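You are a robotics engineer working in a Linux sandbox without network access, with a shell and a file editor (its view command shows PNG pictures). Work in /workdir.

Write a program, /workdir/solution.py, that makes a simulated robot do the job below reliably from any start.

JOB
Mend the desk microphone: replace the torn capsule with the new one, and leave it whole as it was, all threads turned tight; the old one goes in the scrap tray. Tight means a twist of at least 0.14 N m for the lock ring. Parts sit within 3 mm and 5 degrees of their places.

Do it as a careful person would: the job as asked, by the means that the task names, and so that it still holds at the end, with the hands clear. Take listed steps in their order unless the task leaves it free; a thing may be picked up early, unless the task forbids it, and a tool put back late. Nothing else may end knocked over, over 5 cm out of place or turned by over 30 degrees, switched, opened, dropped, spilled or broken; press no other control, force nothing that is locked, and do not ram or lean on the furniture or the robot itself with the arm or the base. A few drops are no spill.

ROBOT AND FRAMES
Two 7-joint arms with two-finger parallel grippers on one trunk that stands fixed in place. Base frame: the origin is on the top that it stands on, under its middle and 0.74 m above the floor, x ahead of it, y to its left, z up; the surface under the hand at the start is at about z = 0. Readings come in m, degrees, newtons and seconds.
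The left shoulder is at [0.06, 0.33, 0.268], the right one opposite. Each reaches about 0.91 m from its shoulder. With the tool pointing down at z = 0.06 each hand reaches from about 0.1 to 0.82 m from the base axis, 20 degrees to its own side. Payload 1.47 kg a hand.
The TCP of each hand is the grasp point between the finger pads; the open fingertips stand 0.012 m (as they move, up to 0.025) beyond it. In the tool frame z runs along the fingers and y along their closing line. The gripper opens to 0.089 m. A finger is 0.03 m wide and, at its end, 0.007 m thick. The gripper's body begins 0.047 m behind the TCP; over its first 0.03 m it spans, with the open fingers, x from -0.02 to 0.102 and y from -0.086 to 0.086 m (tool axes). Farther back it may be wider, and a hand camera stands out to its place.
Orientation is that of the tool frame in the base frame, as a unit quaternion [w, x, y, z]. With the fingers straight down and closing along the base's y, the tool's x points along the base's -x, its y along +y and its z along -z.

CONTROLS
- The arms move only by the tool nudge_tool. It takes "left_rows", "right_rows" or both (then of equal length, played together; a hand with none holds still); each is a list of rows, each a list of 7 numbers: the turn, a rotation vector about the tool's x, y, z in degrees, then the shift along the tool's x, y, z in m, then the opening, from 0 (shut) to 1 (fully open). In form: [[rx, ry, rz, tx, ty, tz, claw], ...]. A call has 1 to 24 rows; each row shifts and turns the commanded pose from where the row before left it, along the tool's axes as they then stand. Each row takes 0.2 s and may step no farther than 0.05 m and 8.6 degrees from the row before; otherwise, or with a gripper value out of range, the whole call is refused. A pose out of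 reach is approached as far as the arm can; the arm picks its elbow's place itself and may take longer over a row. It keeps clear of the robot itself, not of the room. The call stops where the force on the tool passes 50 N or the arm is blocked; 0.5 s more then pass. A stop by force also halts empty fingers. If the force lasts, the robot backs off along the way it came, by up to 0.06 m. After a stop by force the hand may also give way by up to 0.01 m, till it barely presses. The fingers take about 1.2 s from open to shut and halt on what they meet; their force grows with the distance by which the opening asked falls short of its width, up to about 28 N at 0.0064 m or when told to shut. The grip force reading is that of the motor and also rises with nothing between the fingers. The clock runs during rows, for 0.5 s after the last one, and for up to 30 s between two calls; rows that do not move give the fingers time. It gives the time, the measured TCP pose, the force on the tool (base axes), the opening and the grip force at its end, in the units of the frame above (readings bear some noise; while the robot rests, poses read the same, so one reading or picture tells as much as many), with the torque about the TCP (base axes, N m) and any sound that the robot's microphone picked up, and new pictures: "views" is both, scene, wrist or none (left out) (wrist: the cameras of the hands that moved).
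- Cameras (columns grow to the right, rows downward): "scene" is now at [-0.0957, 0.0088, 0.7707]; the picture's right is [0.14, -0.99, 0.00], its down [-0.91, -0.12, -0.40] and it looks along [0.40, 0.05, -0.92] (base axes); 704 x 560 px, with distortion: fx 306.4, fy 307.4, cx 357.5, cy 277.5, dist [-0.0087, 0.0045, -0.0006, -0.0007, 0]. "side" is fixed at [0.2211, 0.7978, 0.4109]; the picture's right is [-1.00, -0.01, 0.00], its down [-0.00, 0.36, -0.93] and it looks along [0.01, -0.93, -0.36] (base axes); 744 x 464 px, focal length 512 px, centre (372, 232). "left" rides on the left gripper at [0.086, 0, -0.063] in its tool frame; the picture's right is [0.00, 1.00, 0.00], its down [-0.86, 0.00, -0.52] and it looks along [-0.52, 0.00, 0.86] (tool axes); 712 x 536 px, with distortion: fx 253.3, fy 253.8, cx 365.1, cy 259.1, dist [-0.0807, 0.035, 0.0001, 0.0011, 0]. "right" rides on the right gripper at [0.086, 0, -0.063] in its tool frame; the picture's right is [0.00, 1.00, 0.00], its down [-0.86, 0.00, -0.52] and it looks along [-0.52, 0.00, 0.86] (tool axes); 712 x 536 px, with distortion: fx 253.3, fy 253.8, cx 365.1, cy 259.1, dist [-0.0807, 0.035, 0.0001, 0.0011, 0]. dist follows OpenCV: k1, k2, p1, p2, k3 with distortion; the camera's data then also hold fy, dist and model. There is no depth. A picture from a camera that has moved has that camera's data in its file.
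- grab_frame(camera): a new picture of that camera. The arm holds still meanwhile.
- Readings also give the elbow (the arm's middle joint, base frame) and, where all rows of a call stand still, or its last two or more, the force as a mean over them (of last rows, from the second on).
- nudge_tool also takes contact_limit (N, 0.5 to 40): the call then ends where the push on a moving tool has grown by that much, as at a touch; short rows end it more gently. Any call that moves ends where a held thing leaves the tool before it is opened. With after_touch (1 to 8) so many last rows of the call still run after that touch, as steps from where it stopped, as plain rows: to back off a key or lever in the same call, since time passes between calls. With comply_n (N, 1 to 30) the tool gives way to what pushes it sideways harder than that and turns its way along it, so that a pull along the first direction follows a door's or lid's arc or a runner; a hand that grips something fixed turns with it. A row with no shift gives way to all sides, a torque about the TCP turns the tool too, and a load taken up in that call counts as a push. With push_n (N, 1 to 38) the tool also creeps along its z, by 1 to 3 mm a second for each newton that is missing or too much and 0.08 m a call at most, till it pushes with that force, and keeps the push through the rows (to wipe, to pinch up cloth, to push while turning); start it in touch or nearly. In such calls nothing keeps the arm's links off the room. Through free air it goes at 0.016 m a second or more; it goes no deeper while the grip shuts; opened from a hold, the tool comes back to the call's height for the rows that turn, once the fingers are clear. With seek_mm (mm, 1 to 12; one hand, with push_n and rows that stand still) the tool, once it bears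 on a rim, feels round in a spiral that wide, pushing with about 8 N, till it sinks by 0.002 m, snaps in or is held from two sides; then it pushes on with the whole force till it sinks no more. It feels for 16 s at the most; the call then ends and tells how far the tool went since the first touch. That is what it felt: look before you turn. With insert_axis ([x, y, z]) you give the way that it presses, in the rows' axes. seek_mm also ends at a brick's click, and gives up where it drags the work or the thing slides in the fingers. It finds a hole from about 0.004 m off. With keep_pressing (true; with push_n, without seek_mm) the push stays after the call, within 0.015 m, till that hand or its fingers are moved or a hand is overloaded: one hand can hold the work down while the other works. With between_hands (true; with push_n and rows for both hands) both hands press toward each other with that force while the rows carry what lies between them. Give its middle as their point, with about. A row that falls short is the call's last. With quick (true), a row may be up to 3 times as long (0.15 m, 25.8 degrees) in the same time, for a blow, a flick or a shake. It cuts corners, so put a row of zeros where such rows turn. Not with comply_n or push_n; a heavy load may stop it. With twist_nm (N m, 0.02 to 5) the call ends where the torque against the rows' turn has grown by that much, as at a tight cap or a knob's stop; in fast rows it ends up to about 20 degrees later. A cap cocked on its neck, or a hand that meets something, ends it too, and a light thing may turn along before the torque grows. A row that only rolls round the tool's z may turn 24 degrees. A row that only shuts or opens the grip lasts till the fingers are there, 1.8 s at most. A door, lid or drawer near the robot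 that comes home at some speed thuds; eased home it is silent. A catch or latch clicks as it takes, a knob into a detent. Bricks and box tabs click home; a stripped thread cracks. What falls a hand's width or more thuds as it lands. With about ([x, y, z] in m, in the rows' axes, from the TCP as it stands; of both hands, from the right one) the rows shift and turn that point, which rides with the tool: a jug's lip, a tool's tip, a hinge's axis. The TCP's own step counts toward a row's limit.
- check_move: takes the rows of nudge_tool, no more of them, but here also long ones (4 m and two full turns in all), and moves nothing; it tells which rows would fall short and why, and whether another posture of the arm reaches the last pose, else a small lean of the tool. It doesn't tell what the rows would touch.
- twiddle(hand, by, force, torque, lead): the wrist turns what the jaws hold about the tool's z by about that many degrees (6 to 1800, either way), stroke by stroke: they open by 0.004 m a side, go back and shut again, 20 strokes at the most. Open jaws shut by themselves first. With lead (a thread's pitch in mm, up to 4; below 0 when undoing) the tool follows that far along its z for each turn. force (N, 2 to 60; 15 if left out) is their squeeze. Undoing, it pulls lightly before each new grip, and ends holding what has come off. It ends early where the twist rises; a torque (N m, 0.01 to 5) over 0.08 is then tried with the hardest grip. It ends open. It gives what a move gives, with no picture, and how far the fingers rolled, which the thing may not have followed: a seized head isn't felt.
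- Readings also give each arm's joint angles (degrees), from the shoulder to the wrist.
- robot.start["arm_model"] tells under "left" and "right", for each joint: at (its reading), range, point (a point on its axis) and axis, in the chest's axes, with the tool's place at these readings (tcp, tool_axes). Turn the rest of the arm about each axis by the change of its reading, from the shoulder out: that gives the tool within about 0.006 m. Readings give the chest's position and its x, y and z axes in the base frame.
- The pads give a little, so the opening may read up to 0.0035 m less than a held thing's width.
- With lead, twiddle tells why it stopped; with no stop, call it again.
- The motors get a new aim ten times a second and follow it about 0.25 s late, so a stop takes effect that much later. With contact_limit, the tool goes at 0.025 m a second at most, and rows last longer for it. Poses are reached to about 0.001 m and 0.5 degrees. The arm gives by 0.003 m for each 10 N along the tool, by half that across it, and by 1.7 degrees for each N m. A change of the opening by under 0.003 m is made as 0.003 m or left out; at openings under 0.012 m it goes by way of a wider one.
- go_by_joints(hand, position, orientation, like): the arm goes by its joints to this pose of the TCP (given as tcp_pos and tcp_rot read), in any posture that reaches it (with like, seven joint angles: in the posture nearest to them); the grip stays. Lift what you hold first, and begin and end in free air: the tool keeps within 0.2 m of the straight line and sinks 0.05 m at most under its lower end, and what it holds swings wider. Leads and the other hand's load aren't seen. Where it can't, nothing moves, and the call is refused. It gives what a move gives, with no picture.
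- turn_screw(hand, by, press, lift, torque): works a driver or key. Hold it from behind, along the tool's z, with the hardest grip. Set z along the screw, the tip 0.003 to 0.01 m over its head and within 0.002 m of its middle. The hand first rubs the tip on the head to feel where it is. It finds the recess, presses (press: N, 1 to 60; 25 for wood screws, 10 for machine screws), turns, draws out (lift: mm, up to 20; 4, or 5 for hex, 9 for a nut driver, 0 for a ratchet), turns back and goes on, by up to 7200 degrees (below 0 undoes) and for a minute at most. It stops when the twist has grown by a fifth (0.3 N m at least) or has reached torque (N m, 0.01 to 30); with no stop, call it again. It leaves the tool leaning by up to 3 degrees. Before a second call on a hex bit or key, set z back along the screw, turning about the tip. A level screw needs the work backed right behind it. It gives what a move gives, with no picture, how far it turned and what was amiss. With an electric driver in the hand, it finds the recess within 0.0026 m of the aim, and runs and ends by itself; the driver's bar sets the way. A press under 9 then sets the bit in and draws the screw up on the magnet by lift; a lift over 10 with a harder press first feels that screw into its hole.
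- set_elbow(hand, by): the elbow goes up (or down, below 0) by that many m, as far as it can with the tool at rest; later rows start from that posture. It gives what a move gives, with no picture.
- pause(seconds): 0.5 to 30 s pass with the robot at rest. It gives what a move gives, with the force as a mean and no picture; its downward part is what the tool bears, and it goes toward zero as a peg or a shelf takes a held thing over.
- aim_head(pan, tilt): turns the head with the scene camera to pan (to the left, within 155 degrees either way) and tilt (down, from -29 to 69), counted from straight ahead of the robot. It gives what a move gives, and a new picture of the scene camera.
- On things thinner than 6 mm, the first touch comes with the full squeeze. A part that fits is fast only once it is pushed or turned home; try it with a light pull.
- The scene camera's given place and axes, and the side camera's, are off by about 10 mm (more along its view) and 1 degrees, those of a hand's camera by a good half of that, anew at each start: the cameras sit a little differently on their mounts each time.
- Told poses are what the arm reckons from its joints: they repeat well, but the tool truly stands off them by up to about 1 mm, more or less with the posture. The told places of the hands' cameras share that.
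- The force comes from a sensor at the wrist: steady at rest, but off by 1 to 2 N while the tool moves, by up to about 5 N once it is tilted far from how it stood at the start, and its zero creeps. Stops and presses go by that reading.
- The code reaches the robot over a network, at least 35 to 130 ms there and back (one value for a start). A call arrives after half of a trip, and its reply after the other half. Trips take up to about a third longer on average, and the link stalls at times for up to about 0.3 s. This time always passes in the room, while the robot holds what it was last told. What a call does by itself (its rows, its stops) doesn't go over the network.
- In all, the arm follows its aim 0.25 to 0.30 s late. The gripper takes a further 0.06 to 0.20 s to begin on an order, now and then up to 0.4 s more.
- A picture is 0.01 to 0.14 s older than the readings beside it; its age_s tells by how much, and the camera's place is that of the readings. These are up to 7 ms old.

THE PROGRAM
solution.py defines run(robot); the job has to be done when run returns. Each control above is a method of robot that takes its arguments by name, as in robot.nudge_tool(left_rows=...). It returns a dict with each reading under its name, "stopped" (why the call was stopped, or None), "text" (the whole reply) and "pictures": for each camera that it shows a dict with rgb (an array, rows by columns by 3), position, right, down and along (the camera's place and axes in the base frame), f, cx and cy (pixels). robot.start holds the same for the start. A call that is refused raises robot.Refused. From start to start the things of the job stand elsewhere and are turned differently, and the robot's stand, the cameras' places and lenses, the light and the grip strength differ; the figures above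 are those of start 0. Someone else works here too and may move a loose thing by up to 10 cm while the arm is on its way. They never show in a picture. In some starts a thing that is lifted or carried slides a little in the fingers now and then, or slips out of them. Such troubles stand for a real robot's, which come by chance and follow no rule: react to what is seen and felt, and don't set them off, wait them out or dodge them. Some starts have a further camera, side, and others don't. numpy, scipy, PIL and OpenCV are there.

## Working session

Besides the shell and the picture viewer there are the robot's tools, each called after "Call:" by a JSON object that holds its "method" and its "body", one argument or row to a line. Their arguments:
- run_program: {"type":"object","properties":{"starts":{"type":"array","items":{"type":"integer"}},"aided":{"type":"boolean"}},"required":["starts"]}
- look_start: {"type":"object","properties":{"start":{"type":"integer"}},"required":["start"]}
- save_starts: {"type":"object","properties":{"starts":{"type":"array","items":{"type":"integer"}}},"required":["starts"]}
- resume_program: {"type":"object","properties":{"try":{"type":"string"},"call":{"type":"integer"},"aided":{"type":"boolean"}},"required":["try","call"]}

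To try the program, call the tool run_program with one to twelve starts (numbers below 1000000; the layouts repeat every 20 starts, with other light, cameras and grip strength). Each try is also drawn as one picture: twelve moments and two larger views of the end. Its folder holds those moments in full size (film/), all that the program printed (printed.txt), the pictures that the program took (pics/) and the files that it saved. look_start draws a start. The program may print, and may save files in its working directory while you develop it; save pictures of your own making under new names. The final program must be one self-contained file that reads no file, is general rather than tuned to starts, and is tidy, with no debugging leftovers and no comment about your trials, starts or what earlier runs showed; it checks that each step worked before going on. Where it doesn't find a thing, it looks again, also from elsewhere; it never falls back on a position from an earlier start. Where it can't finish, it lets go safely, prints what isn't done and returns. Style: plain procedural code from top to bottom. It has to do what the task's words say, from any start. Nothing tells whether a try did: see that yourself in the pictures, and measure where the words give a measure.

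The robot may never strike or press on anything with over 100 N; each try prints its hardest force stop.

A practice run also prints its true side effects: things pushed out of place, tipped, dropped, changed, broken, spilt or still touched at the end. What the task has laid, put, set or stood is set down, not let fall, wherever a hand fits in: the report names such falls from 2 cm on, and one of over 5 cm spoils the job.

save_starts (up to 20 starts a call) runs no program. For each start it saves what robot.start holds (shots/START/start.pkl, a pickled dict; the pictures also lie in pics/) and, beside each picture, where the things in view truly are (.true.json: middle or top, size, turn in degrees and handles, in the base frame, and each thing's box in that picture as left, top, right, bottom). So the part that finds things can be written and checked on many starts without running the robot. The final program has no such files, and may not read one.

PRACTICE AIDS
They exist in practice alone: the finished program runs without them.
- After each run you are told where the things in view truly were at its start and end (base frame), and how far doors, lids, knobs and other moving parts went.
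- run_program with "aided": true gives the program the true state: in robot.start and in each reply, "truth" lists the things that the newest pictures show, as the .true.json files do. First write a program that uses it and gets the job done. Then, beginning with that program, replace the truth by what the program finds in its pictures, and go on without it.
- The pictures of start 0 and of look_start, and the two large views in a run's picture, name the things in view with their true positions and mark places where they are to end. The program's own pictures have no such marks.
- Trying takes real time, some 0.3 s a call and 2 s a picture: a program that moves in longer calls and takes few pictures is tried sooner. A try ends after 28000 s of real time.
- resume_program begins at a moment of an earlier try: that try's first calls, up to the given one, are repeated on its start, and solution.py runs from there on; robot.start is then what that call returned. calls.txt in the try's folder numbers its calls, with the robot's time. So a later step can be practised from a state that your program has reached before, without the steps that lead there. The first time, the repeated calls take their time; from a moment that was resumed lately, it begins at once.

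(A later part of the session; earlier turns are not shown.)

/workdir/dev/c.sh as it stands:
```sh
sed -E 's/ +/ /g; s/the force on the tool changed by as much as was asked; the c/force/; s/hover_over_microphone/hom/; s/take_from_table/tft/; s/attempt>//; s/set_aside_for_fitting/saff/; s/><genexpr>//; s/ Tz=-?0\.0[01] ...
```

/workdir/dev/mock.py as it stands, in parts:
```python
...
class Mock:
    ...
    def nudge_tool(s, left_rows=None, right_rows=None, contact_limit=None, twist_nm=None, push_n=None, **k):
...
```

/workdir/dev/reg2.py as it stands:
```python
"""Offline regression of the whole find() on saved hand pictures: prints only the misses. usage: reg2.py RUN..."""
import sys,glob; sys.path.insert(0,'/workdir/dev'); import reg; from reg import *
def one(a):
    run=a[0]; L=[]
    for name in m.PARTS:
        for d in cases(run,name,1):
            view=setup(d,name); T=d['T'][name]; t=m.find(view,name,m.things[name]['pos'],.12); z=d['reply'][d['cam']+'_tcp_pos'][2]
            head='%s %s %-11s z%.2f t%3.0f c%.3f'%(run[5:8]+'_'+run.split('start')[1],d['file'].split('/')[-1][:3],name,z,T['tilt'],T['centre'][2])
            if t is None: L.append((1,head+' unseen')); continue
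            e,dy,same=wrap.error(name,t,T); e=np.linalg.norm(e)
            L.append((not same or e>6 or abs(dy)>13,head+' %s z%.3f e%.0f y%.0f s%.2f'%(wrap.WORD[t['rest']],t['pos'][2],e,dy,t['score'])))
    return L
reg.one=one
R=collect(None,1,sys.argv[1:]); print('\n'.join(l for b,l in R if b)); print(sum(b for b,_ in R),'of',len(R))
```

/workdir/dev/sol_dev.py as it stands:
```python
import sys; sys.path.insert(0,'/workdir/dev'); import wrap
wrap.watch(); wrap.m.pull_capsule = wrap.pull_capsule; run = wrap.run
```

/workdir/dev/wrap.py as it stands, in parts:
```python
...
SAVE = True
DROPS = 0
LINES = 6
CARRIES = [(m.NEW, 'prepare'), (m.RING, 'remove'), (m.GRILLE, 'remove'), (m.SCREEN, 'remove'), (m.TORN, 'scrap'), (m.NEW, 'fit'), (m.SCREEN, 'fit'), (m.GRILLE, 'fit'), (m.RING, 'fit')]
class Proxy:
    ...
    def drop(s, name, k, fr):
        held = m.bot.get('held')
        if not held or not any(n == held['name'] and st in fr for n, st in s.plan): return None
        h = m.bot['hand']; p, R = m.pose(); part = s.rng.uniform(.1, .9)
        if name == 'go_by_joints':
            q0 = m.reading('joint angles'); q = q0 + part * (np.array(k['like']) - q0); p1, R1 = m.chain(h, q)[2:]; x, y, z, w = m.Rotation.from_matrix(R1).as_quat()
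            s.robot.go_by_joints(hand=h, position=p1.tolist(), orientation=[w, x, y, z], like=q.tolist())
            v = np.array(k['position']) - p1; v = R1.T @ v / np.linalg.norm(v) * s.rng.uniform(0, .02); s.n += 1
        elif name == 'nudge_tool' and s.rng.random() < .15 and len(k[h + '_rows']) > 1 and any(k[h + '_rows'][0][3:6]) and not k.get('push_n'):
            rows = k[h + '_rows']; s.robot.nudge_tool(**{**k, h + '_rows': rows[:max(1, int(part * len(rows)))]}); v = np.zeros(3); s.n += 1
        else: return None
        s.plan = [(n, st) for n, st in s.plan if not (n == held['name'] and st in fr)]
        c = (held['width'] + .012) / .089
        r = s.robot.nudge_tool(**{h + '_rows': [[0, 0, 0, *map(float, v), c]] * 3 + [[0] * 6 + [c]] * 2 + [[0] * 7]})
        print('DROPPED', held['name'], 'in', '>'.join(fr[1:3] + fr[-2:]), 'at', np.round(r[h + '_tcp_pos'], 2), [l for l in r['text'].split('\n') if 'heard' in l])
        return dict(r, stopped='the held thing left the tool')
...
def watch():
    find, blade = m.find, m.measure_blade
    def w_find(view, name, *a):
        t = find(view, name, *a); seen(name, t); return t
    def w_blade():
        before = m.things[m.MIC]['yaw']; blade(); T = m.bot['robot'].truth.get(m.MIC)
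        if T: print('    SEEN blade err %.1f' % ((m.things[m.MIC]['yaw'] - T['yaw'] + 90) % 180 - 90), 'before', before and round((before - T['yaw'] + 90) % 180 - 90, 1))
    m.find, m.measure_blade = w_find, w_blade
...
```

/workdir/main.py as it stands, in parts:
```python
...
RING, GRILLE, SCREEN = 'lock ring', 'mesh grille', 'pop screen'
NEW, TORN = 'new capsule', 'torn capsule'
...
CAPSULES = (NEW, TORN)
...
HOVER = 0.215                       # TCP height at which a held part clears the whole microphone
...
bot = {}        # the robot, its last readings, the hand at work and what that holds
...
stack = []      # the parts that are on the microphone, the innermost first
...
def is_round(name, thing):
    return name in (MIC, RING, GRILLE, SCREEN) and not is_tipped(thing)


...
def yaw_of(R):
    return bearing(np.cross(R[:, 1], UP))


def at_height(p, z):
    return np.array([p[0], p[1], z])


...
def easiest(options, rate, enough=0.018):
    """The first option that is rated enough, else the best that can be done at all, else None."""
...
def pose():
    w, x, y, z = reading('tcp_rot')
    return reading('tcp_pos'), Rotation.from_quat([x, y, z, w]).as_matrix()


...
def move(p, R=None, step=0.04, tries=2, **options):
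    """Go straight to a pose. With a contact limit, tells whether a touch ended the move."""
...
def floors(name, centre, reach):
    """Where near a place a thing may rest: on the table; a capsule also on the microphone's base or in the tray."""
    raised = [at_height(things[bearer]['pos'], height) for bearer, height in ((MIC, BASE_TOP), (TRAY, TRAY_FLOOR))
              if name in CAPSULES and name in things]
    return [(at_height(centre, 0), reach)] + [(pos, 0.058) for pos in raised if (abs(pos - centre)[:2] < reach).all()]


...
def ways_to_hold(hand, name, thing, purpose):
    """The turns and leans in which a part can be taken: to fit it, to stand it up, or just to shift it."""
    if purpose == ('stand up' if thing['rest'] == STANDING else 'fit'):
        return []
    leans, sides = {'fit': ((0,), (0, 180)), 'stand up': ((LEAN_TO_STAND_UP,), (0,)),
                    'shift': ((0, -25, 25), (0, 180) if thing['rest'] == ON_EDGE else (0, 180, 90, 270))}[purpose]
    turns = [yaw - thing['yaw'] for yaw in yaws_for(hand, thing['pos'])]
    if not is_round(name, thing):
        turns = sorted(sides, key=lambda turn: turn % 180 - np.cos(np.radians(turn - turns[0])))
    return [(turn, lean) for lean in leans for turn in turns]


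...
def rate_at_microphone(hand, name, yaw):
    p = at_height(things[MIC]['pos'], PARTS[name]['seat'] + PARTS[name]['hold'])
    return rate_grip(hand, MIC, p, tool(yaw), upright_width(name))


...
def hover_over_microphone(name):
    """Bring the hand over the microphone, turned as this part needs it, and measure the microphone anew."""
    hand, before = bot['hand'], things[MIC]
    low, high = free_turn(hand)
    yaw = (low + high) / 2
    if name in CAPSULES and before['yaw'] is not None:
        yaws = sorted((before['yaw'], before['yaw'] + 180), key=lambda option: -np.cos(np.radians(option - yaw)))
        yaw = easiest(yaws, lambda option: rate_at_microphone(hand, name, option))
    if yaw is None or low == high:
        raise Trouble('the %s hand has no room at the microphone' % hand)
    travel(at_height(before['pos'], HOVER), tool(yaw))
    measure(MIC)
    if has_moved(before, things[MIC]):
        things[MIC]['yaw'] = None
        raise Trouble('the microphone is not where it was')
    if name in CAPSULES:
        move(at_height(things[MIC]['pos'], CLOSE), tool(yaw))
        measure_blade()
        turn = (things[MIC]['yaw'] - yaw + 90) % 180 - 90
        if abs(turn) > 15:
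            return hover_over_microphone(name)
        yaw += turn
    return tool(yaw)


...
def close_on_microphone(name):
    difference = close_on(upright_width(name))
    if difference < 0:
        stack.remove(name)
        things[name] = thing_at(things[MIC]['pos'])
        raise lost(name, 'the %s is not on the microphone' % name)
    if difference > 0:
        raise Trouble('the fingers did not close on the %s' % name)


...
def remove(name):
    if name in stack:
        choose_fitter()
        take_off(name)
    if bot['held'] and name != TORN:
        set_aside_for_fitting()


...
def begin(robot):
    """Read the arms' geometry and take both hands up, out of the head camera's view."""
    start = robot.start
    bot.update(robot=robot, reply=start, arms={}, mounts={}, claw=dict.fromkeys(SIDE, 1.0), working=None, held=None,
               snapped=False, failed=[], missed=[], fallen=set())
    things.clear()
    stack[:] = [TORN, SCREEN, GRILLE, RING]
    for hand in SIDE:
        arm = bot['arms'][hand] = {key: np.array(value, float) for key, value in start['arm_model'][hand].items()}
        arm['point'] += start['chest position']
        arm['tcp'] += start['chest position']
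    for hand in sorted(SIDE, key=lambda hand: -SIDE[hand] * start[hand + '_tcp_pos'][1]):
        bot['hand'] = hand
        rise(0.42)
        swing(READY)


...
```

```bash
cd /workdir && python3 - <<'EOF'
s=open('main.py').read()
a="""              if name in CAPSULES and name in things]"""
assert a in s
s=s.replace(a,"""              if name == TORN or name == NEW and name in bot['fallen']]""")
open('main.py','w').write(s)
s=open('dev/wrap.py').read()
s=s.replace("DROPS = 0\n","DROPS = 0\nLOW = True\n")
s=s.replace("(m.TORN, 'scrap'), ","(m.TORN, 'remove'), (m.TORN, 'scrap'), ")
s=s.replace("""        if name == 'go_by_joints':
            q0""","""        if LOW:
            if name != 'nudge_tool' or fr[-1] != 'move' or fr[-2] not in ('take_off', 'take_from_table'): return None
            v = R.T @ m.UP * s.rng.uniform(.025, .065) / 3; s.n += 1
            s.robot.nudge_tool(**{h + '_rows': [[0, 0, 0, *map(float, v), 0]] * 3}); v = np.zeros(3)
        elif name == 'go_by_joints':
            q0""")
open('dev/wrap.py','w').write(s)
EOF
cp main.py dev/main_v4.py; time python3 dev/mock.py 0 3 8 2>&1 | tail; cat solution.py
```

```text
0 The microphone is mended.
END calls 263 clock 381 cpu 5
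3 The microphone is mended.
END calls 265 clock 382 cpu 6
8 The microphone is mended.
END calls 339 clock 463 cpu 6
import sys; sys.path.insert(0,'/workdir/dev'); import wrap
wrap.watch(); wrap.LINES = 4; wrap.m.pull_capsule = wrap.pull_capsule; run = wrap.run
real	0m16.504s
user	0m16.607s
sys	0m0.096s
```

```bash
cd /workdir && cat > solution.py <<'EOF'
import sys; sys.path.insert(0,'/workdir/dev'); import wrap
wrap.watch(); wrap.LINES = 4; run = wrap.run
EOF
cp solution.py dev/sol_dev.py
```

```text
(no output)
```

Call:
{"method": "run_program", "body": {
  "starts": [120,121,122,123,124,125,126,127,128,129,130,131],
  "aided": true
}}

```text
start 120: the program ran to its end; ended at 455 s after 265 calls; force stops 0; side effects: none; picture: runs/038_start120/film.png
truly, at the start (base frame, m): microphone body middle [0.206, 0.066, 0.053], turned -37.0 degrees; mesh grille middle [0.206, 0.066, 0.119], turned -37.0 degrees; new capsule middle [0.264, -0.273, 0.007], turned -11.0 degrees; lock ring middle [0.206, 0.066, 0.085], turned -37.0 degrees; scrap tray top [0.225, 0.28, 0.003], turned -90.0 degrees; microphone leaflet middle [0.447, 0.067, 0.133], turned -82.0 degrees; scrap tray middle [0.225, 0.28, 0.013], turned -90.0 degrees
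truly, at the end (base frame, m): microphone body middle [0.203, 0.063, 0.053], turned -33.0 degrees; mesh grille middle [0.203, 0.063, 0.119], turned 81.0 degrees; new capsule middle [0.203, 0.063, 0.117], turned -35.0 degrees; lock ring middle [0.203, 0.063, 0.085], turned -1.0 degrees; torn capsule middle [0.227, 0.278, 0.023], turned -105.0 degrees; scrap tray top [0.225, 0.281, 0.003], turned -90.0 degrees
MISSEEN new capsule err -3.6 0.9 yaw -63.5  score 0.78 truth [0.264, -0.273, 0.007] tilt 92
Could not stand the new capsule up yet: the new capsule is not where it was.
The microphone is mended.
END calls 265 clock 455 cpu 13

start 121: the program ran to its end; ended at 463 s after 270 calls; force stops 0; side effects: none; picture: runs/038_start121/film.png
truly, at the start (base frame, m): microphone body middle [0.241, 0.013, 0.053], turned -142.0 degrees; mesh grille middle [0.241, 0.013, 0.119], turned -142.0 degrees; new capsule middle [0.179, -0.162, 0.007], turned -166.0 degrees; lock ring middle [0.241, 0.013, 0.085], turned -142.0 degrees; scrap tray top [0.225, 0.28, 0.003], turned -90.0 degrees; microphone leaflet middle [0.449, 0.048, 0.133], turned -89.0 degrees; scrap tray middle [0.225, 0.28, 0.013], turned -90.0 degrees
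truly, at the end (base frame, m): microphone body middle [0.239, 0.011, 0.053], turned -139.0 degrees; mesh grille middle [0.24, 0.011, 0.119], turned -142.0 degrees; new capsule middle [0.239, 0.011, 0.117], turned 40.0 degrees; lock ring middle [0.239, 0.011, 0.085], turned -120.0 degrees; torn capsule middle [0.227, 0.278, 0.023], turned -106.0 degrees; scrap tray top [0.226, 0.281, 0.003], turned -90.0 degrees
The microphone is mended.
END calls 270 clock 463 cpu 13

start 122: the program ran to its end; ended at 470 s after 292 calls; force stops 0; side effects: none; picture: runs/038_start122/film.png
truly, at the start (base frame, m): microphone body middle [0.182, -0.002, 0.053], turned -118.0 degrees; mesh grille middle [0.182, -0.002, 0.119], turned -118.0 degrees; new capsule middle [0.234, -0.296, 0.007], turned 43.0 degrees; lock ring middle [0.182, -0.002, 0.085], turned -118.0 degrees; scrap tray top [0.275, 0.23, 0.003], turned -90.0 degrees; microphone leaflet middle [0.55, 0.061, 0.133], turned -93.0 degrees; scrap tray middle [0.275, 0.23, 0.013], turned -90.0 degrees
truly, at the end (base frame, m): microphone body middle [0.181, -0.005, 0.053], turned -118.0 degrees; mesh grille middle [0.181, -0.005, 0.119], turned -116.0 degrees; new capsule middle [0.181, -0.005, 0.117], turned -118.0 degrees; lock ring middle [0.181, -0.005, 0.085], turned -79.0 degrees; torn capsule middle [0.276, 0.228, 0.023], turned -111.0 degrees; scrap tray top [0.276, 0.231, 0.003], turned -90.0 degrees
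Could not stand the new capsule up yet: the new capsule slipped out of the fingers.
Could not put the grille back yet: the mesh grille slipped out of the fingers.
The microphone is mended.
END calls 292 clock 470 cpu 14

start 123: the program ran to its end; ended at 445 s after 288 calls; force stops 0; side effects: none; picture: runs/038_start123/film.png
truly, at the start (base frame, m): microphone body middle [0.167, -0.06, 0.053], turned -146.0 degrees; mesh grille middle [0.167, -0.06, 0.119], turned -146.0 degrees; new capsule middle [0.195, -0.207, 0.007], turned -33.0 degrees; lock ring middle [0.167, -0.06, 0.085], turned -146.0 degrees; scrap tray top [0.225, 0.33, 0.003], turned -90.0 degrees; microphone leaflet middle [0.449, 0.037, 0.133], turned -89.0 degrees; scrap tray middle [0.225, 0.33, 0.013], turned -90.0 degrees; lint free wipes box middle [0.295, -0.53, 0.03], turned -81.0 degrees
truly, at the end (base frame, m): microphone body middle [0.166, -0.06, 0.053], turned -149.0 degrees; mesh grille middle [0.166, -0.061, 0.119], turned -146.0 degrees; new capsule middle [0.166, -0.06, 0.117], turned 29.0 degrees; lock ring middle [0.166, -0.06, 0.085], turned -95.0 degrees; torn capsule middle [0.227, 0.33, 0.023], turned -104.0 degrees; scrap tray top [0.225, 0.331, 0.003], turned -90.0 degrees
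Could not stand the new capsule up yet: the fingers did not close on the new capsule.
The microphone is mended.
END calls 288 clock 444 cpu 15

start 124: the program ran to its end; ended at 469 s after 281 calls; force stops 0; side effects: none; picture: runs/038_start124/film.png
truly, at the start (base frame, m): microphone body middle [0.196, -0.138, 0.053], turned -103.0 degrees; mesh grille middle [0.196, -0.138, 0.119], turned -103.0 degrees; new capsule middle [0.189, 0.084, 0.007], turned -43.0 degrees; lock ring middle [0.196, -0.138, 0.085], turned -103.0 degrees; scrap tray top [0.275, 0.18, 0.003], turned -90.0 degrees; microphone leaflet middle [0.55, -0.126, 0.133], turned -107.0 degrees; scrap tray middle [0.275, 0.18, 0.013], turned -90.0 degrees
truly, at the end (base frame, m): microphone body middle [0.197, -0.136, 0.053], turned -106.0 degrees; mesh grille middle [0.197, -0.136, 0.119], turned -106.0 degrees; new capsule middle [0.197, -0.136, 0.117], turned 75.0 degrees; lock ring middle [0.197, -0.136, 0.085], turned -66.0 degrees; torn capsule middle [0.274, 0.18, 0.023], turned -125.0 degrees; scrap tray top [0.276, 0.18, 0.003], turned -90.0 degrees
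The microphone is mended.
END calls 281 clock 468 cpu 13

start 125: the program ran to its end; ended at 556 s after 303 calls; force stops 0; side effects: none; picture: runs/038_start125/film.png
truly, at the start (base frame, m): microphone body middle [0.293, 0.086, 0.053], turned -120.0 degrees; mesh grille middle [0.293, 0.086, 0.119], turned -120.0 degrees; new capsule middle [0.166, -0.251, 0.007], turned -134.0 degrees; lock ring middle [0.293, 0.086, 0.085], turned -120.0 degrees; scrap tray top [0.225, 0.33, 0.003], turned -90.0 degrees; microphone leaflet middle [0.509, 0.105, 0.133], turned -90.0 degrees; scrap tray middle [0.225, 0.33, 0.013], turned -90.0 degrees
truly, at the end (base frame, m): microphone body middle [0.291, 0.083, 0.053], turned -116.0 degrees; mesh grille middle [0.291, 0.083, 0.119], turned -110.0 degrees; new capsule middle [0.291, 0.083, 0.117], turned -117.0 degrees; lock ring middle [0.291, 0.083, 0.085], turned -79.0 degrees; torn capsule middle [0.225, 0.33, 0.023], turned -103.0 degrees; scrap tray top [0.226, 0.332, 0.003], turned -90.0 degrees
Could not stand the new capsule up yet: the new capsule slipped out of the fingers.
The microphone is mended.
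END calls 303 clock 556 cpu 14

start 126: the program ran to its end; ended at 475 s after 282 calls; force stops 0; side effects: none; picture: runs/038_start126/film.png
truly, at the start (base frame, m): microphone body middle [0.16, -0.041, 0.053], turned -61.0 degrees; mesh grille middle [0.16, -0.041, 0.119], turned -61.0 degrees; new capsule middle [0.216, -0.173, 0.007], turned -156.0 degrees; lock ring middle [0.16, -0.041, 0.085], turned -61.0 degrees; scrap tray top [0.225, 0.18, 0.003], turned -90.0 degrees; microphone leaflet middle [0.488, -0.167, 0.133], turned -73.0 degrees; scrap tray middle [0.225, 0.18, 0.013], turned -90.0 degrees
truly, at the end (base frame, m): microphone body middle [0.159, -0.044, 0.053], turned -62.0 degrees; mesh grille middle [0.159, -0.044, 0.119], turned 15.0 degrees; new capsule middle [0.159, -0.044, 0.117], turned 118.0 degrees; lock ring middle [0.159, -0.044, 0.085], turned 90.0 degrees; torn capsule middle [0.226, 0.18, 0.023], turned -108.0 degrees; scrap tray top [0.225, 0.181, 0.003], turned -90.0 degrees
Could not stand the new capsule up yet: the new capsule is not where it was.
Could not screw the lock ring tight yet: the lock ring slipped out of the fingers.
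The microphone is mended.
END calls 282 clock 475 cpu 14

start 127: the program ran to its end; ended at 455 s after 269 calls; force stops 0; side effects: none; picture: runs/038_start127/film.png
truly, at the start (base frame, m): microphone body middle [0.269, 0.095, 0.053], turned -75.0 degrees; mesh grille middle [0.269, 0.095, 0.119], turned -75.0 degrees; new capsule middle [0.134, -0.192, 0.007], turned -175.0 degrees; lock ring middle [0.269, 0.095, 0.085], turned -75.0 degrees; scrap tray top [0.275, 0.38, 0.003], turned -90.0 degrees; microphone leaflet middle [0.484, 0.141, 0.133], turned -90.0 degrees; scrap tray middle [0.275, 0.38, 0.013], turned -90.0 degrees
truly, at the end (base frame, m): microphone body middle [0.269, 0.093, 0.053], turned -71.0 degrees; mesh grille middle [0.269, 0.093, 0.119], turned -86.0 degrees; new capsule middle [0.269, 0.093, 0.117], turned -70.0 degrees; lock ring middle [0.269, 0.093, 0.085], turned -36.0 degrees; torn capsule middle [0.277, 0.38, 0.023], turned -107.0 degrees; scrap tray top [0.276, 0.382, 0.003], turned -90.0 degrees
The microphone is mended.
END calls 269 clock 455 cpu 12

start 128: the program ran to its end; ended at 539 s after 353 calls; force stops 0; side effects: none; picture: runs/038_start128/film.png
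truly, at the start (base frame, m): microphone body middle [0.074, 0.164, 0.053], turned -137.0 degrees; mesh grille middle [0.074, 0.164, 0.119], turned -137.0 degrees; new capsule middle [0.136, -0.003, 0.007], turned -58.0 degrees; lock ring middle [0.074, 0.164, 0.085], turned -137.0 degrees; scrap tray top [0.225, 0.43, 0.003], turned -90.0 degrees; microphone leaflet middle [0.471, 0.047, 0.133], turned -99.0 degrees; scrap tray middle [0.225, 0.43, 0.013], turned -90.0 degrees
truly, at the end (base frame, m): microphone body middle [0.073, 0.164, 0.053], turned -134.0 degrees; mesh grille middle [0.073, 0.164, 0.119], turned -136.0 degrees; new capsule middle [0.073, 0.164, 0.117], turned 47.0 degrees; lock ring middle [0.073, 0.164, 0.085], turned -122.0 degrees; torn capsule middle [0.225, 0.427, 0.023], turned -72.0 degrees; scrap tray top [0.225, 0.431, 0.003], turned -90.0 degrees
Could not stand the new capsule up yet: the fingers did not close on the new capsule.
Could not fit the new capsule yet: the right arm was held up on its way.
The microphone is mended.
END calls 353 clock 539 cpu 15

start 129: the program ran to its end; ended at 457 s after 269 calls; force stops 0; side effects: none; picture: runs/038_start129/film.png
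truly, at the start (base frame, m): microphone body middle [0.214, -0.026, 0.053], turned -153.0 degrees; mesh grille middle [0.214, -0.026, 0.119], turned -153.0 degrees; new capsule middle [0.263, -0.236, 0.007], turned 148.0 degrees; lock ring middle [0.214, -0.026, 0.085], turned -153.0 degrees; scrap tray top [0.275, 0.18, 0.003], turned -90.0 degrees; scrap tray middle [0.275, 0.18, 0.013], turned -90.0 degrees; microphone leaflet middle [0.552, -0.218, 0.133], turned -87.0 degrees
truly, at the end (base frame, m): microphone body middle [0.214, -0.026, 0.053], turned -153.0 degrees; mesh grille middle [0.213, -0.027, 0.119], turned -153.0 degrees; new capsule middle [0.214, -0.026, 0.117], turned -154.0 degrees; lock ring middle [0.214, -0.026, 0.085], turned 56.0 degrees; torn capsule middle [0.276, 0.179, 0.023], turned -113.0 degrees; scrap tray top [0.275, 0.181, 0.003], turned -90.0 degrees
MISSEEN new capsule err 9.1 11.4 yaw -14.4  score 0.75 truth [0.263, -0.236, 0.007] tilt 92
Could not stand the new capsule up yet: the new capsule is not where it was.
The microphone is mended.
END calls 269 clock 457 cpu 13

start 130: the program ran to its end; ended at 481 s after 284 calls; force stops 0; side effects: none; picture: runs/038_start130/film.png
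truly, at the start (base frame, m): microphone body middle [0.135, -0.147, 0.053], turned -137.0 degrees; mesh grille middle [0.135, -0.147, 0.119], turned -137.0 degrees; new capsule middle [0.288, -0.053, 0.007], turned -36.0 degrees; lock ring middle [0.135, -0.147, 0.085], turned -137.0 degrees; scrap tray top [0.225, 0.23, 0.003], turned -90.0 degrees; microphone leaflet middle [0.46, 0.013, 0.133], turned -81.0 degrees; lint free wipes box middle [0.295, -0.63, 0.03], turned -81.0 degrees
truly, at the end (base frame, m): microphone body middle [0.136, -0.143, 0.053], turned -134.0 degrees; mesh grille middle [0.136, -0.143, 0.119], turned -135.0 degrees; new capsule middle [0.136, -0.143, 0.117], turned -137.0 degrees; lock ring middle [0.136, -0.143, 0.085], turned -105.0 degrees; torn capsule middle [0.22, 0.232, 0.023], turned -31.0 degrees; scrap tray top [0.225, 0.23, 0.003], turned -90.0 degrees
Could not stand the new capsule up yet: the new capsule slipped out of the fingers.
The microphone is mended.
END calls 284 clock 481 cpu 14

start 131: the program ran to its end; ended at 460 s after 262 calls; force stops 0; side effects: none; picture: runs/038_start131/film.png
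truly, at the start (base frame, m): microphone body middle [0.361, -0.015, 0.053], turned -106.0 degrees; mesh grille middle [0.361, -0.015, 0.119], turned -106.0 degrees; new capsule middle [0.162, -0.083, 0.007], turned 33.0 degrees; lock ring middle [0.361, -0.015, 0.085], turned -106.0 degrees; scrap tray top [0.162, 0.051, 0.003], turned 18.0 degrees; microphone leaflet middle [0.591, 0.048, 0.133], turned -94.0 degrees; scrap tray middle [0.162, 0.051, 0.013], turned 18.0 degrees
truly, at the end (base frame, m): microphone body middle [0.36, -0.016, 0.053], turned -104.0 degrees; mesh grille middle [0.36, -0.017, 0.119], turned -105.0 degrees; new capsule middle [0.36, -0.016, 0.117], turned 76.0 degrees; lock ring middle [0.36, -0.016, 0.085], turned -71.0 degrees; torn capsule middle [0.163, 0.051, 0.023], turned -105.0 degrees; scrap tray top [0.162, 0.052, 0.003], turned 18.0 degrees
The microphone is mended.
END calls 262 clock 460 cpu 12
```

```bash
cd /workdir; for s in 122 125 130; do echo == $s; grep -B5 -A3 'capsule slipped' runs/038_start$s/log.txt | bash dev/c.sh 190; done; for s in 123 128; do echo == $s; grep -B7 -A4 'did not close' runs/038_start$s/log.txt | bash dev/c.sh 150; done
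```

```text
== 122
46 [65] r prepare>make_ready>tft>move contact_limit=4 p=[ 0.3573 -0.2504 0.028 ] y=-67 Tz=0.02 op=0.0481 
47 [66] r make_ready>tft>close_on>jaws p=[ 0.3573 -0.2504 0.0279] y=-67 op=0.0281 
48 [67] r prepare>make_ready>tft>move p=[ 0.3579 -0.2506 0.0784] y=-67 Tz=0.03 op=0.0281 
49 [71] r set_aside>put_down>travel>swing p=[ 0.3521 -0.2387 0.0842] y=-140 op=0.0 STOP the held thing left the tool; the commanded pose is now the 
50 [73] r put_down>travel>swing>check_hold seconds=1.5 p=[ 0.3516 -0.239 0.084 ] y=-140 op=0.0 
Could not stand the new capsule up yet: the new capsule slipped out of the fingers.
51 [74] r draw_back>jaws p=[ 0.3516 -0.239 0.0839] y=-140 op=0.02 
52 [76] r draw_back>rise>move p=[ 0.3523 -0.239 0.2156] y=-140 op=0.02 
53 [78] r raise_arm>travel>swing p=[ 0.2936 -0.2205 0.6012] y=-155 op=0.02 
== 125
40 [61] l prepare>make_ready>tft>move p=[ 0.1624 -0.2524 0.0572] y=-135 Tz=0.02 op=0.058 
41 [63] l prepare>make_ready>tft>move contact_limit=4 p=[ 0.1644 -0.2535 0.0299] y=-135 Tz=0.02 op=0.058 
42 [64] l make_ready>tft>close_on>jaws p=[ 0.1645 -0.2536 0.0298] y=-135 Tz=0.02 op=0.0377 
43 [65] l prepare>make_ready>tft>move p=[ 0.1632 -0.2534 0.0802] y=-135 op=0.0307 
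44 [67] l make_ready>tft>move>check_hold seconds=1.5 p=[ 0.1631 -0.2533 0.0798] y=-135 op=0.0 
Could not stand the new capsule up yet: the new capsule slipped out of the fingers.
45 [69] l draw_back>jaws p=[ 0.163 -0.2533 0.0797] y=-135 op=0.02 
46 [70] l draw_back>rise>move p=[ 0.1627 -0.2534 0.2145] y=-135 Tz=-0.02 op=0.02 
47 [73] l views_from_the_hand>fly_over>travel>swing p=[ 0.1526 -0.1937 0.2146] y=100 op=0.02 
== 130
26 [38] l prepare>make_ready>tft>move contact_limit=4 p=[ 0.2842 -0.0577 0.0267] y=53 op=0.0483 
27 [39] l make_ready>tft>close_on>jaws p=[ 0.2839 -0.0576 0.0271] y=53 op=0.0279 
28 [40] l prepare>make_ready>tft>move p=[ 0.2839 -0.0577 0.0769] y=53 op=0.0276 
29 [41] l set_aside>put_down>travel>swing p=[ 0.2839 -0.058 0.077 ] y=53 op=0.0 STOP the held thing left the tool; the commanded pose is now the 
30 [43] l put_down>travel>swing>check_hold seconds=1.5 p=[ 0.2839 -0.058 0.077 ] y=53 op=0.0 
Could not stand the new capsule up yet: the new capsule slipped out of the fingers.
31 [44] l draw_back>jaws p=[ 0.2839 -0.058 0.077 ] y=53 op=0.0201 
32 [46] l draw_back>rise>move p=[ 0.2841 -0.0573 0.2161] y=53 op=0.0201 
33 [48] l views_from_the_hand>fly_over>travel>swing p=[ 0.2836 -0.0583 0.2147] y=120 op=0.0201 
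== 123
39 [56] r make_ready>tft>travel>swing p=[0.1998 0.0902 0.0924] y=-58 op=0.0476 
 SEEN new capsule err -0.2 0.3 yaw 0.6 lying score 0.61 truth [0.198, 0.094, 0.007] tilt 92
41 [59] r make_ready>tft>travel>swing p=[0.2056 0.0799 0.0984] y=-59 Tz=0.13 op=0.0476 
42 [60] r prepare>make_ready>tft>move p=[0.2081 0.0803 0.0554] y=-59 F=[1.1, 0.4, 0.5] Tz=0.15 op=0.0476 
43 [62] r prepare>make_ready>tft>move contact_limit=4 p=[0.2048 0.0804 0.0284] y=-59 F=[1.2, 0.7, 0.9] Tz=0.2 op=0.0476 
44 [63] r make_ready>tft>close_on>jaws p=[0.2049 0.0794 0.0285] y=-59 Tz=0.16 op=0.0 
45 [64] r make_ready>tft>close_on>jaws p=[0.205 0.0794 0.0284] y=-59 Tz=0.17 op=0.0479 
Could not stand the new capsule up yet: the fingers did not close on the new capsule.
46 [66] r draw_back>jaws p=[0.205 0.0794 0.0284] y=-59 F=[0.9, 0.7, 1.1] Tz=0.16 op=0.068 
47 [67] r draw_back>rise>move p=[0.2041 0.0792 0.2143] y=-59 F=[1.2, 0.8, 0.1] Tz=0.2 op=0.068 
48 [70] r views_from_the_hand>fly_over>travel>swing p=[0.2 0.0902 0.2149] y=-108 op=0.068 
 SEEN new capsule err 0.6 -0.1 yaw 0.7 lying score 0.70 truth [0.252, 0.113, 0.007] tilt 92
== 128
44 [63] r make_ready>tft>travel>swing p=[0.1993 0.0311 0.0925] y=-61 op=0.0477 
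 SEEN new capsule err -1.0 -0.3 yaw 1.4 lying score 0.56 truth [0.197, 0.035, 0.007] tilt 92
46 [66] r make_ready>tft>travel>swing p=[0.2039 0.0202 0.0978] y=-62 Tz=-0.04 op=0.0477 
47 [67] r prepare>make_ready>tft>move p=[0.2046 0.0197 0.0559] y=-62 Tz=-0.03 op=0.0477 
48 [69] r prepare>make_ready>tft>move contact_limit=4 p=[0.2034 0.02 0.0283] y=-62 Tz=-0.04 op=0.0477 
49 [71] r make_ready>tft>close_on>jaws p=[0.2034 0.02 0.0283] y=-62 op=0.0 
50 [72] r make_ready>tft>close_on>jaws p=[0.2034 0.02 0.0283] y=-62 Tz=-0.03 op=0.0477 
Could not stand the new capsule up yet: the fingers did not close on the new capsule.
51 [73] r draw_back>jaws p=[0.2034 0.02 0.0283] y=-62 Tz=-0.02 op=0.0675 
52 [75] r draw_back>rise>move p=[0.2036 0.0191 0.2149] y=-62 op=0.0675 
53 [78] r views_from_the_hand>fly_over>travel>swing p=[0.1978 0.0305 0.2149] y=-111 op=0.0675 
 SEEN new capsule err -0.1 0.3 yaw 1.1 lying score 0.66 truth [0.141, 0.035, 0.007] tilt 92
```

```bash
cd /workdir && for f in runs/0{28,29,30,31,32,33,34,37,38}_*/log.txt; do grep -H -B4 'slipped' $f | grep -v SEEN | grep -v 'check_hold' | tail -3 | sed -E 's#runs/##; s#/log.txt[-:]# #; s/start//' | bash dev/c.sh 140; done 2>/dev/null | grep -v '^--' | head -60
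```

```text
031_51 202 [353] r draw_back>rise>move p=[0.375 0.0203 0.2177] y=-132 op=0.0157 STOP the held thing left the tool; the commanded pose is now
031_51 203 [355] r put_down>travel>swing p=[ 0.3121 -0.1135 0.2389] y=-140 op=0.0 
031_51 Could not take off the grille yet: the mesh grille slipped out of the fingers.
031_54 152 [273] r draw_back>rise>move p=[0.1419 0.1162 0.2178] y=-101 op=0.0222 STOP the held thing left the tool; the commanded pose is no
031_54 153 [274] r put_down>travel>swing p=[0.1952 0.0652 0.2087] y=-109 op=0.0 
031_54 Could not take off the grille yet: the mesh grille slipped out of the fingers.
037_71 254 [403] r fit>tft>move p=[0.382 0.1216 0.0801] y=-126 op=0.0559 
037_71 255 [403] r hom>travel>rise>move p=[0.3825 0.1209 0.0878] y=-126 op=0.0164 STOP the held thing left the tool; the commanded pose is n
037_71 Could not screw the lock ring tight yet: the lock ring slipped out of the fingers.
037_77 76 [120] r remove>take_off>unscrew>ring_holds p=[ 0.3158 -0.0344 0.1137] y=-41 op=0.0562 
037_77 77 [122] r remove>take_off>move contact_limit=10 p=[ 0.3154 -0.0342 0.1601] y=-41 op=0.0441 STOP the held thing left the tool; the co
037_77 Could not unscrew the lock ring yet: the lock ring slipped out of the fingers.
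038_122 217 [340] r fit>tft>close_on>jaws p=[ 0.259 -0.119 0.044] y=-133 op=0.0435 
038_122 218 [341] r fit>tft>move p=[ 0.2585 -0.1196 0.0949] y=-133 op=0.0313 STOP the held thing left the tool; the commanded pose is now th
038_122 Could not put the grille back yet: the mesh grille slipped out of the fingers.
038_125 42 [64] l make_ready>tft>close_on>jaws p=[ 0.1645 -0.2536 0.0298] y=-135 Tz=0.02 op=0.0377 
038_125 43 [65] l prepare>make_ready>tft>move p=[ 0.1632 -0.2534 0.0802] y=-135 op=0.0307 
038_125 Could not stand the new capsule up yet: the new capsule slipped out of the fingers.
038_126 225 [370] r fit>tft>close_on>jaws p=[ 0.2606 -0.1217 0.0297] y=137 Tz=0.02 op=0.0564 
038_126 226 [371] r fit>tft>move p=[ 0.2603 -0.1224 0.0809] y=137 op=0.0517 
038_126 Could not screw the lock ring tight yet: the lock ring slipped out of the fingers.
038_130 28 [40] l prepare>make_ready>tft>move p=[ 0.2839 -0.0577 0.0769] y=53 op=0.0276 
038_130 29 [41] l set_aside>put_down>travel>swing p=[ 0.2839 -0.058 0.077 ] y=53 op=0.0 STOP the held thing left the tool; the commanded pos
038_130 Could not stand the new capsule up yet: the new capsule slipped out of the fingers.
```

```bash
cd /workdir && python3 - <<'EOF'
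s=open('main.py').read()
def rep(a,b):
    global s
    assert s.count(a)==1,(s.count(a),a)
    s=s.replace(a,b)
rep("""    if not is_round(name, thing):
        turns = sorted(sides, key=lambda turn: turn % 180 - np.cos(np.radians(turn - turns[0])))
    return [(turn, lean) for lean in leans for turn in turns]""",
"""    sides = sorted(sides, key=lambda turn: turn % 180 - np.cos(np.radians(turn - turns[0])))
    return [(turn, lean) for lean in leans for turn in ([0] + turns if is_round(name, thing) else sides)]""")
rep("""    yaw = (low + high) / 2
    if name in CAPSULES and before['yaw'] is not None:
        yaws = sorted((before['yaw'], before['yaw'] + 180), key=lambda option: -np.cos(np.radians(option - yaw)))
        yaw = easiest(yaws, lambda option: rate_at_microphone(hand, name, option))
    if yaw is None or low == high:""","""    middle = (low + high) / 2
    yaws = [middle]
    if name in CAPSULES and before['yaw'] is not None:
        yaws = sorted((before['yaw'], before['yaw'] + 180), key=lambda option: -np.cos(np.radians(option - middle)))
    elif name in (SCREEN, GRILLE) and bot['held']:
        yaws = [bot['taken_at'].get(name, middle) - bot['held']['twist'], middle]
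    yaw = easiest(yaws, lambda option: rate_at_microphone(hand, name, option), enough=0.012)
    if yaw is None or low == high:""")
rep("""    stack.remove(name)
    if move(at_height(pose()[0], HOVER)""","""    stack.remove(name)
    bot['taken_at'][name] = yaw_of(pose()[1])
    if move(at_height(pose()[0], HOVER)""")
rep("missed=[], fallen=set())","missed=[], fallen=set(), taken_at={})")
open('main.py','w').write(s)
s=open('dev/wrap.py').read()
s=s.replace("fallen=set())","fallen=set(), taken_at={})")
open('dev/wrap.py','w').write(s)
EOF
python3 dev/mock.py 0 8 2>&1 | tail; cat > solution.py <<'EOF'
import sys; sys.path.insert(0,'/workdir/dev'); import wrap
wrap.watch(); wrap.LINES = 2; wrap.DROPS = 4; run = wrap.run
EOF
```

```text
0 The microphone is mended.
END calls 263 clock 381 cpu 7
8 The microphone is mended.
END calls 339 clock 463 cpu 9
```

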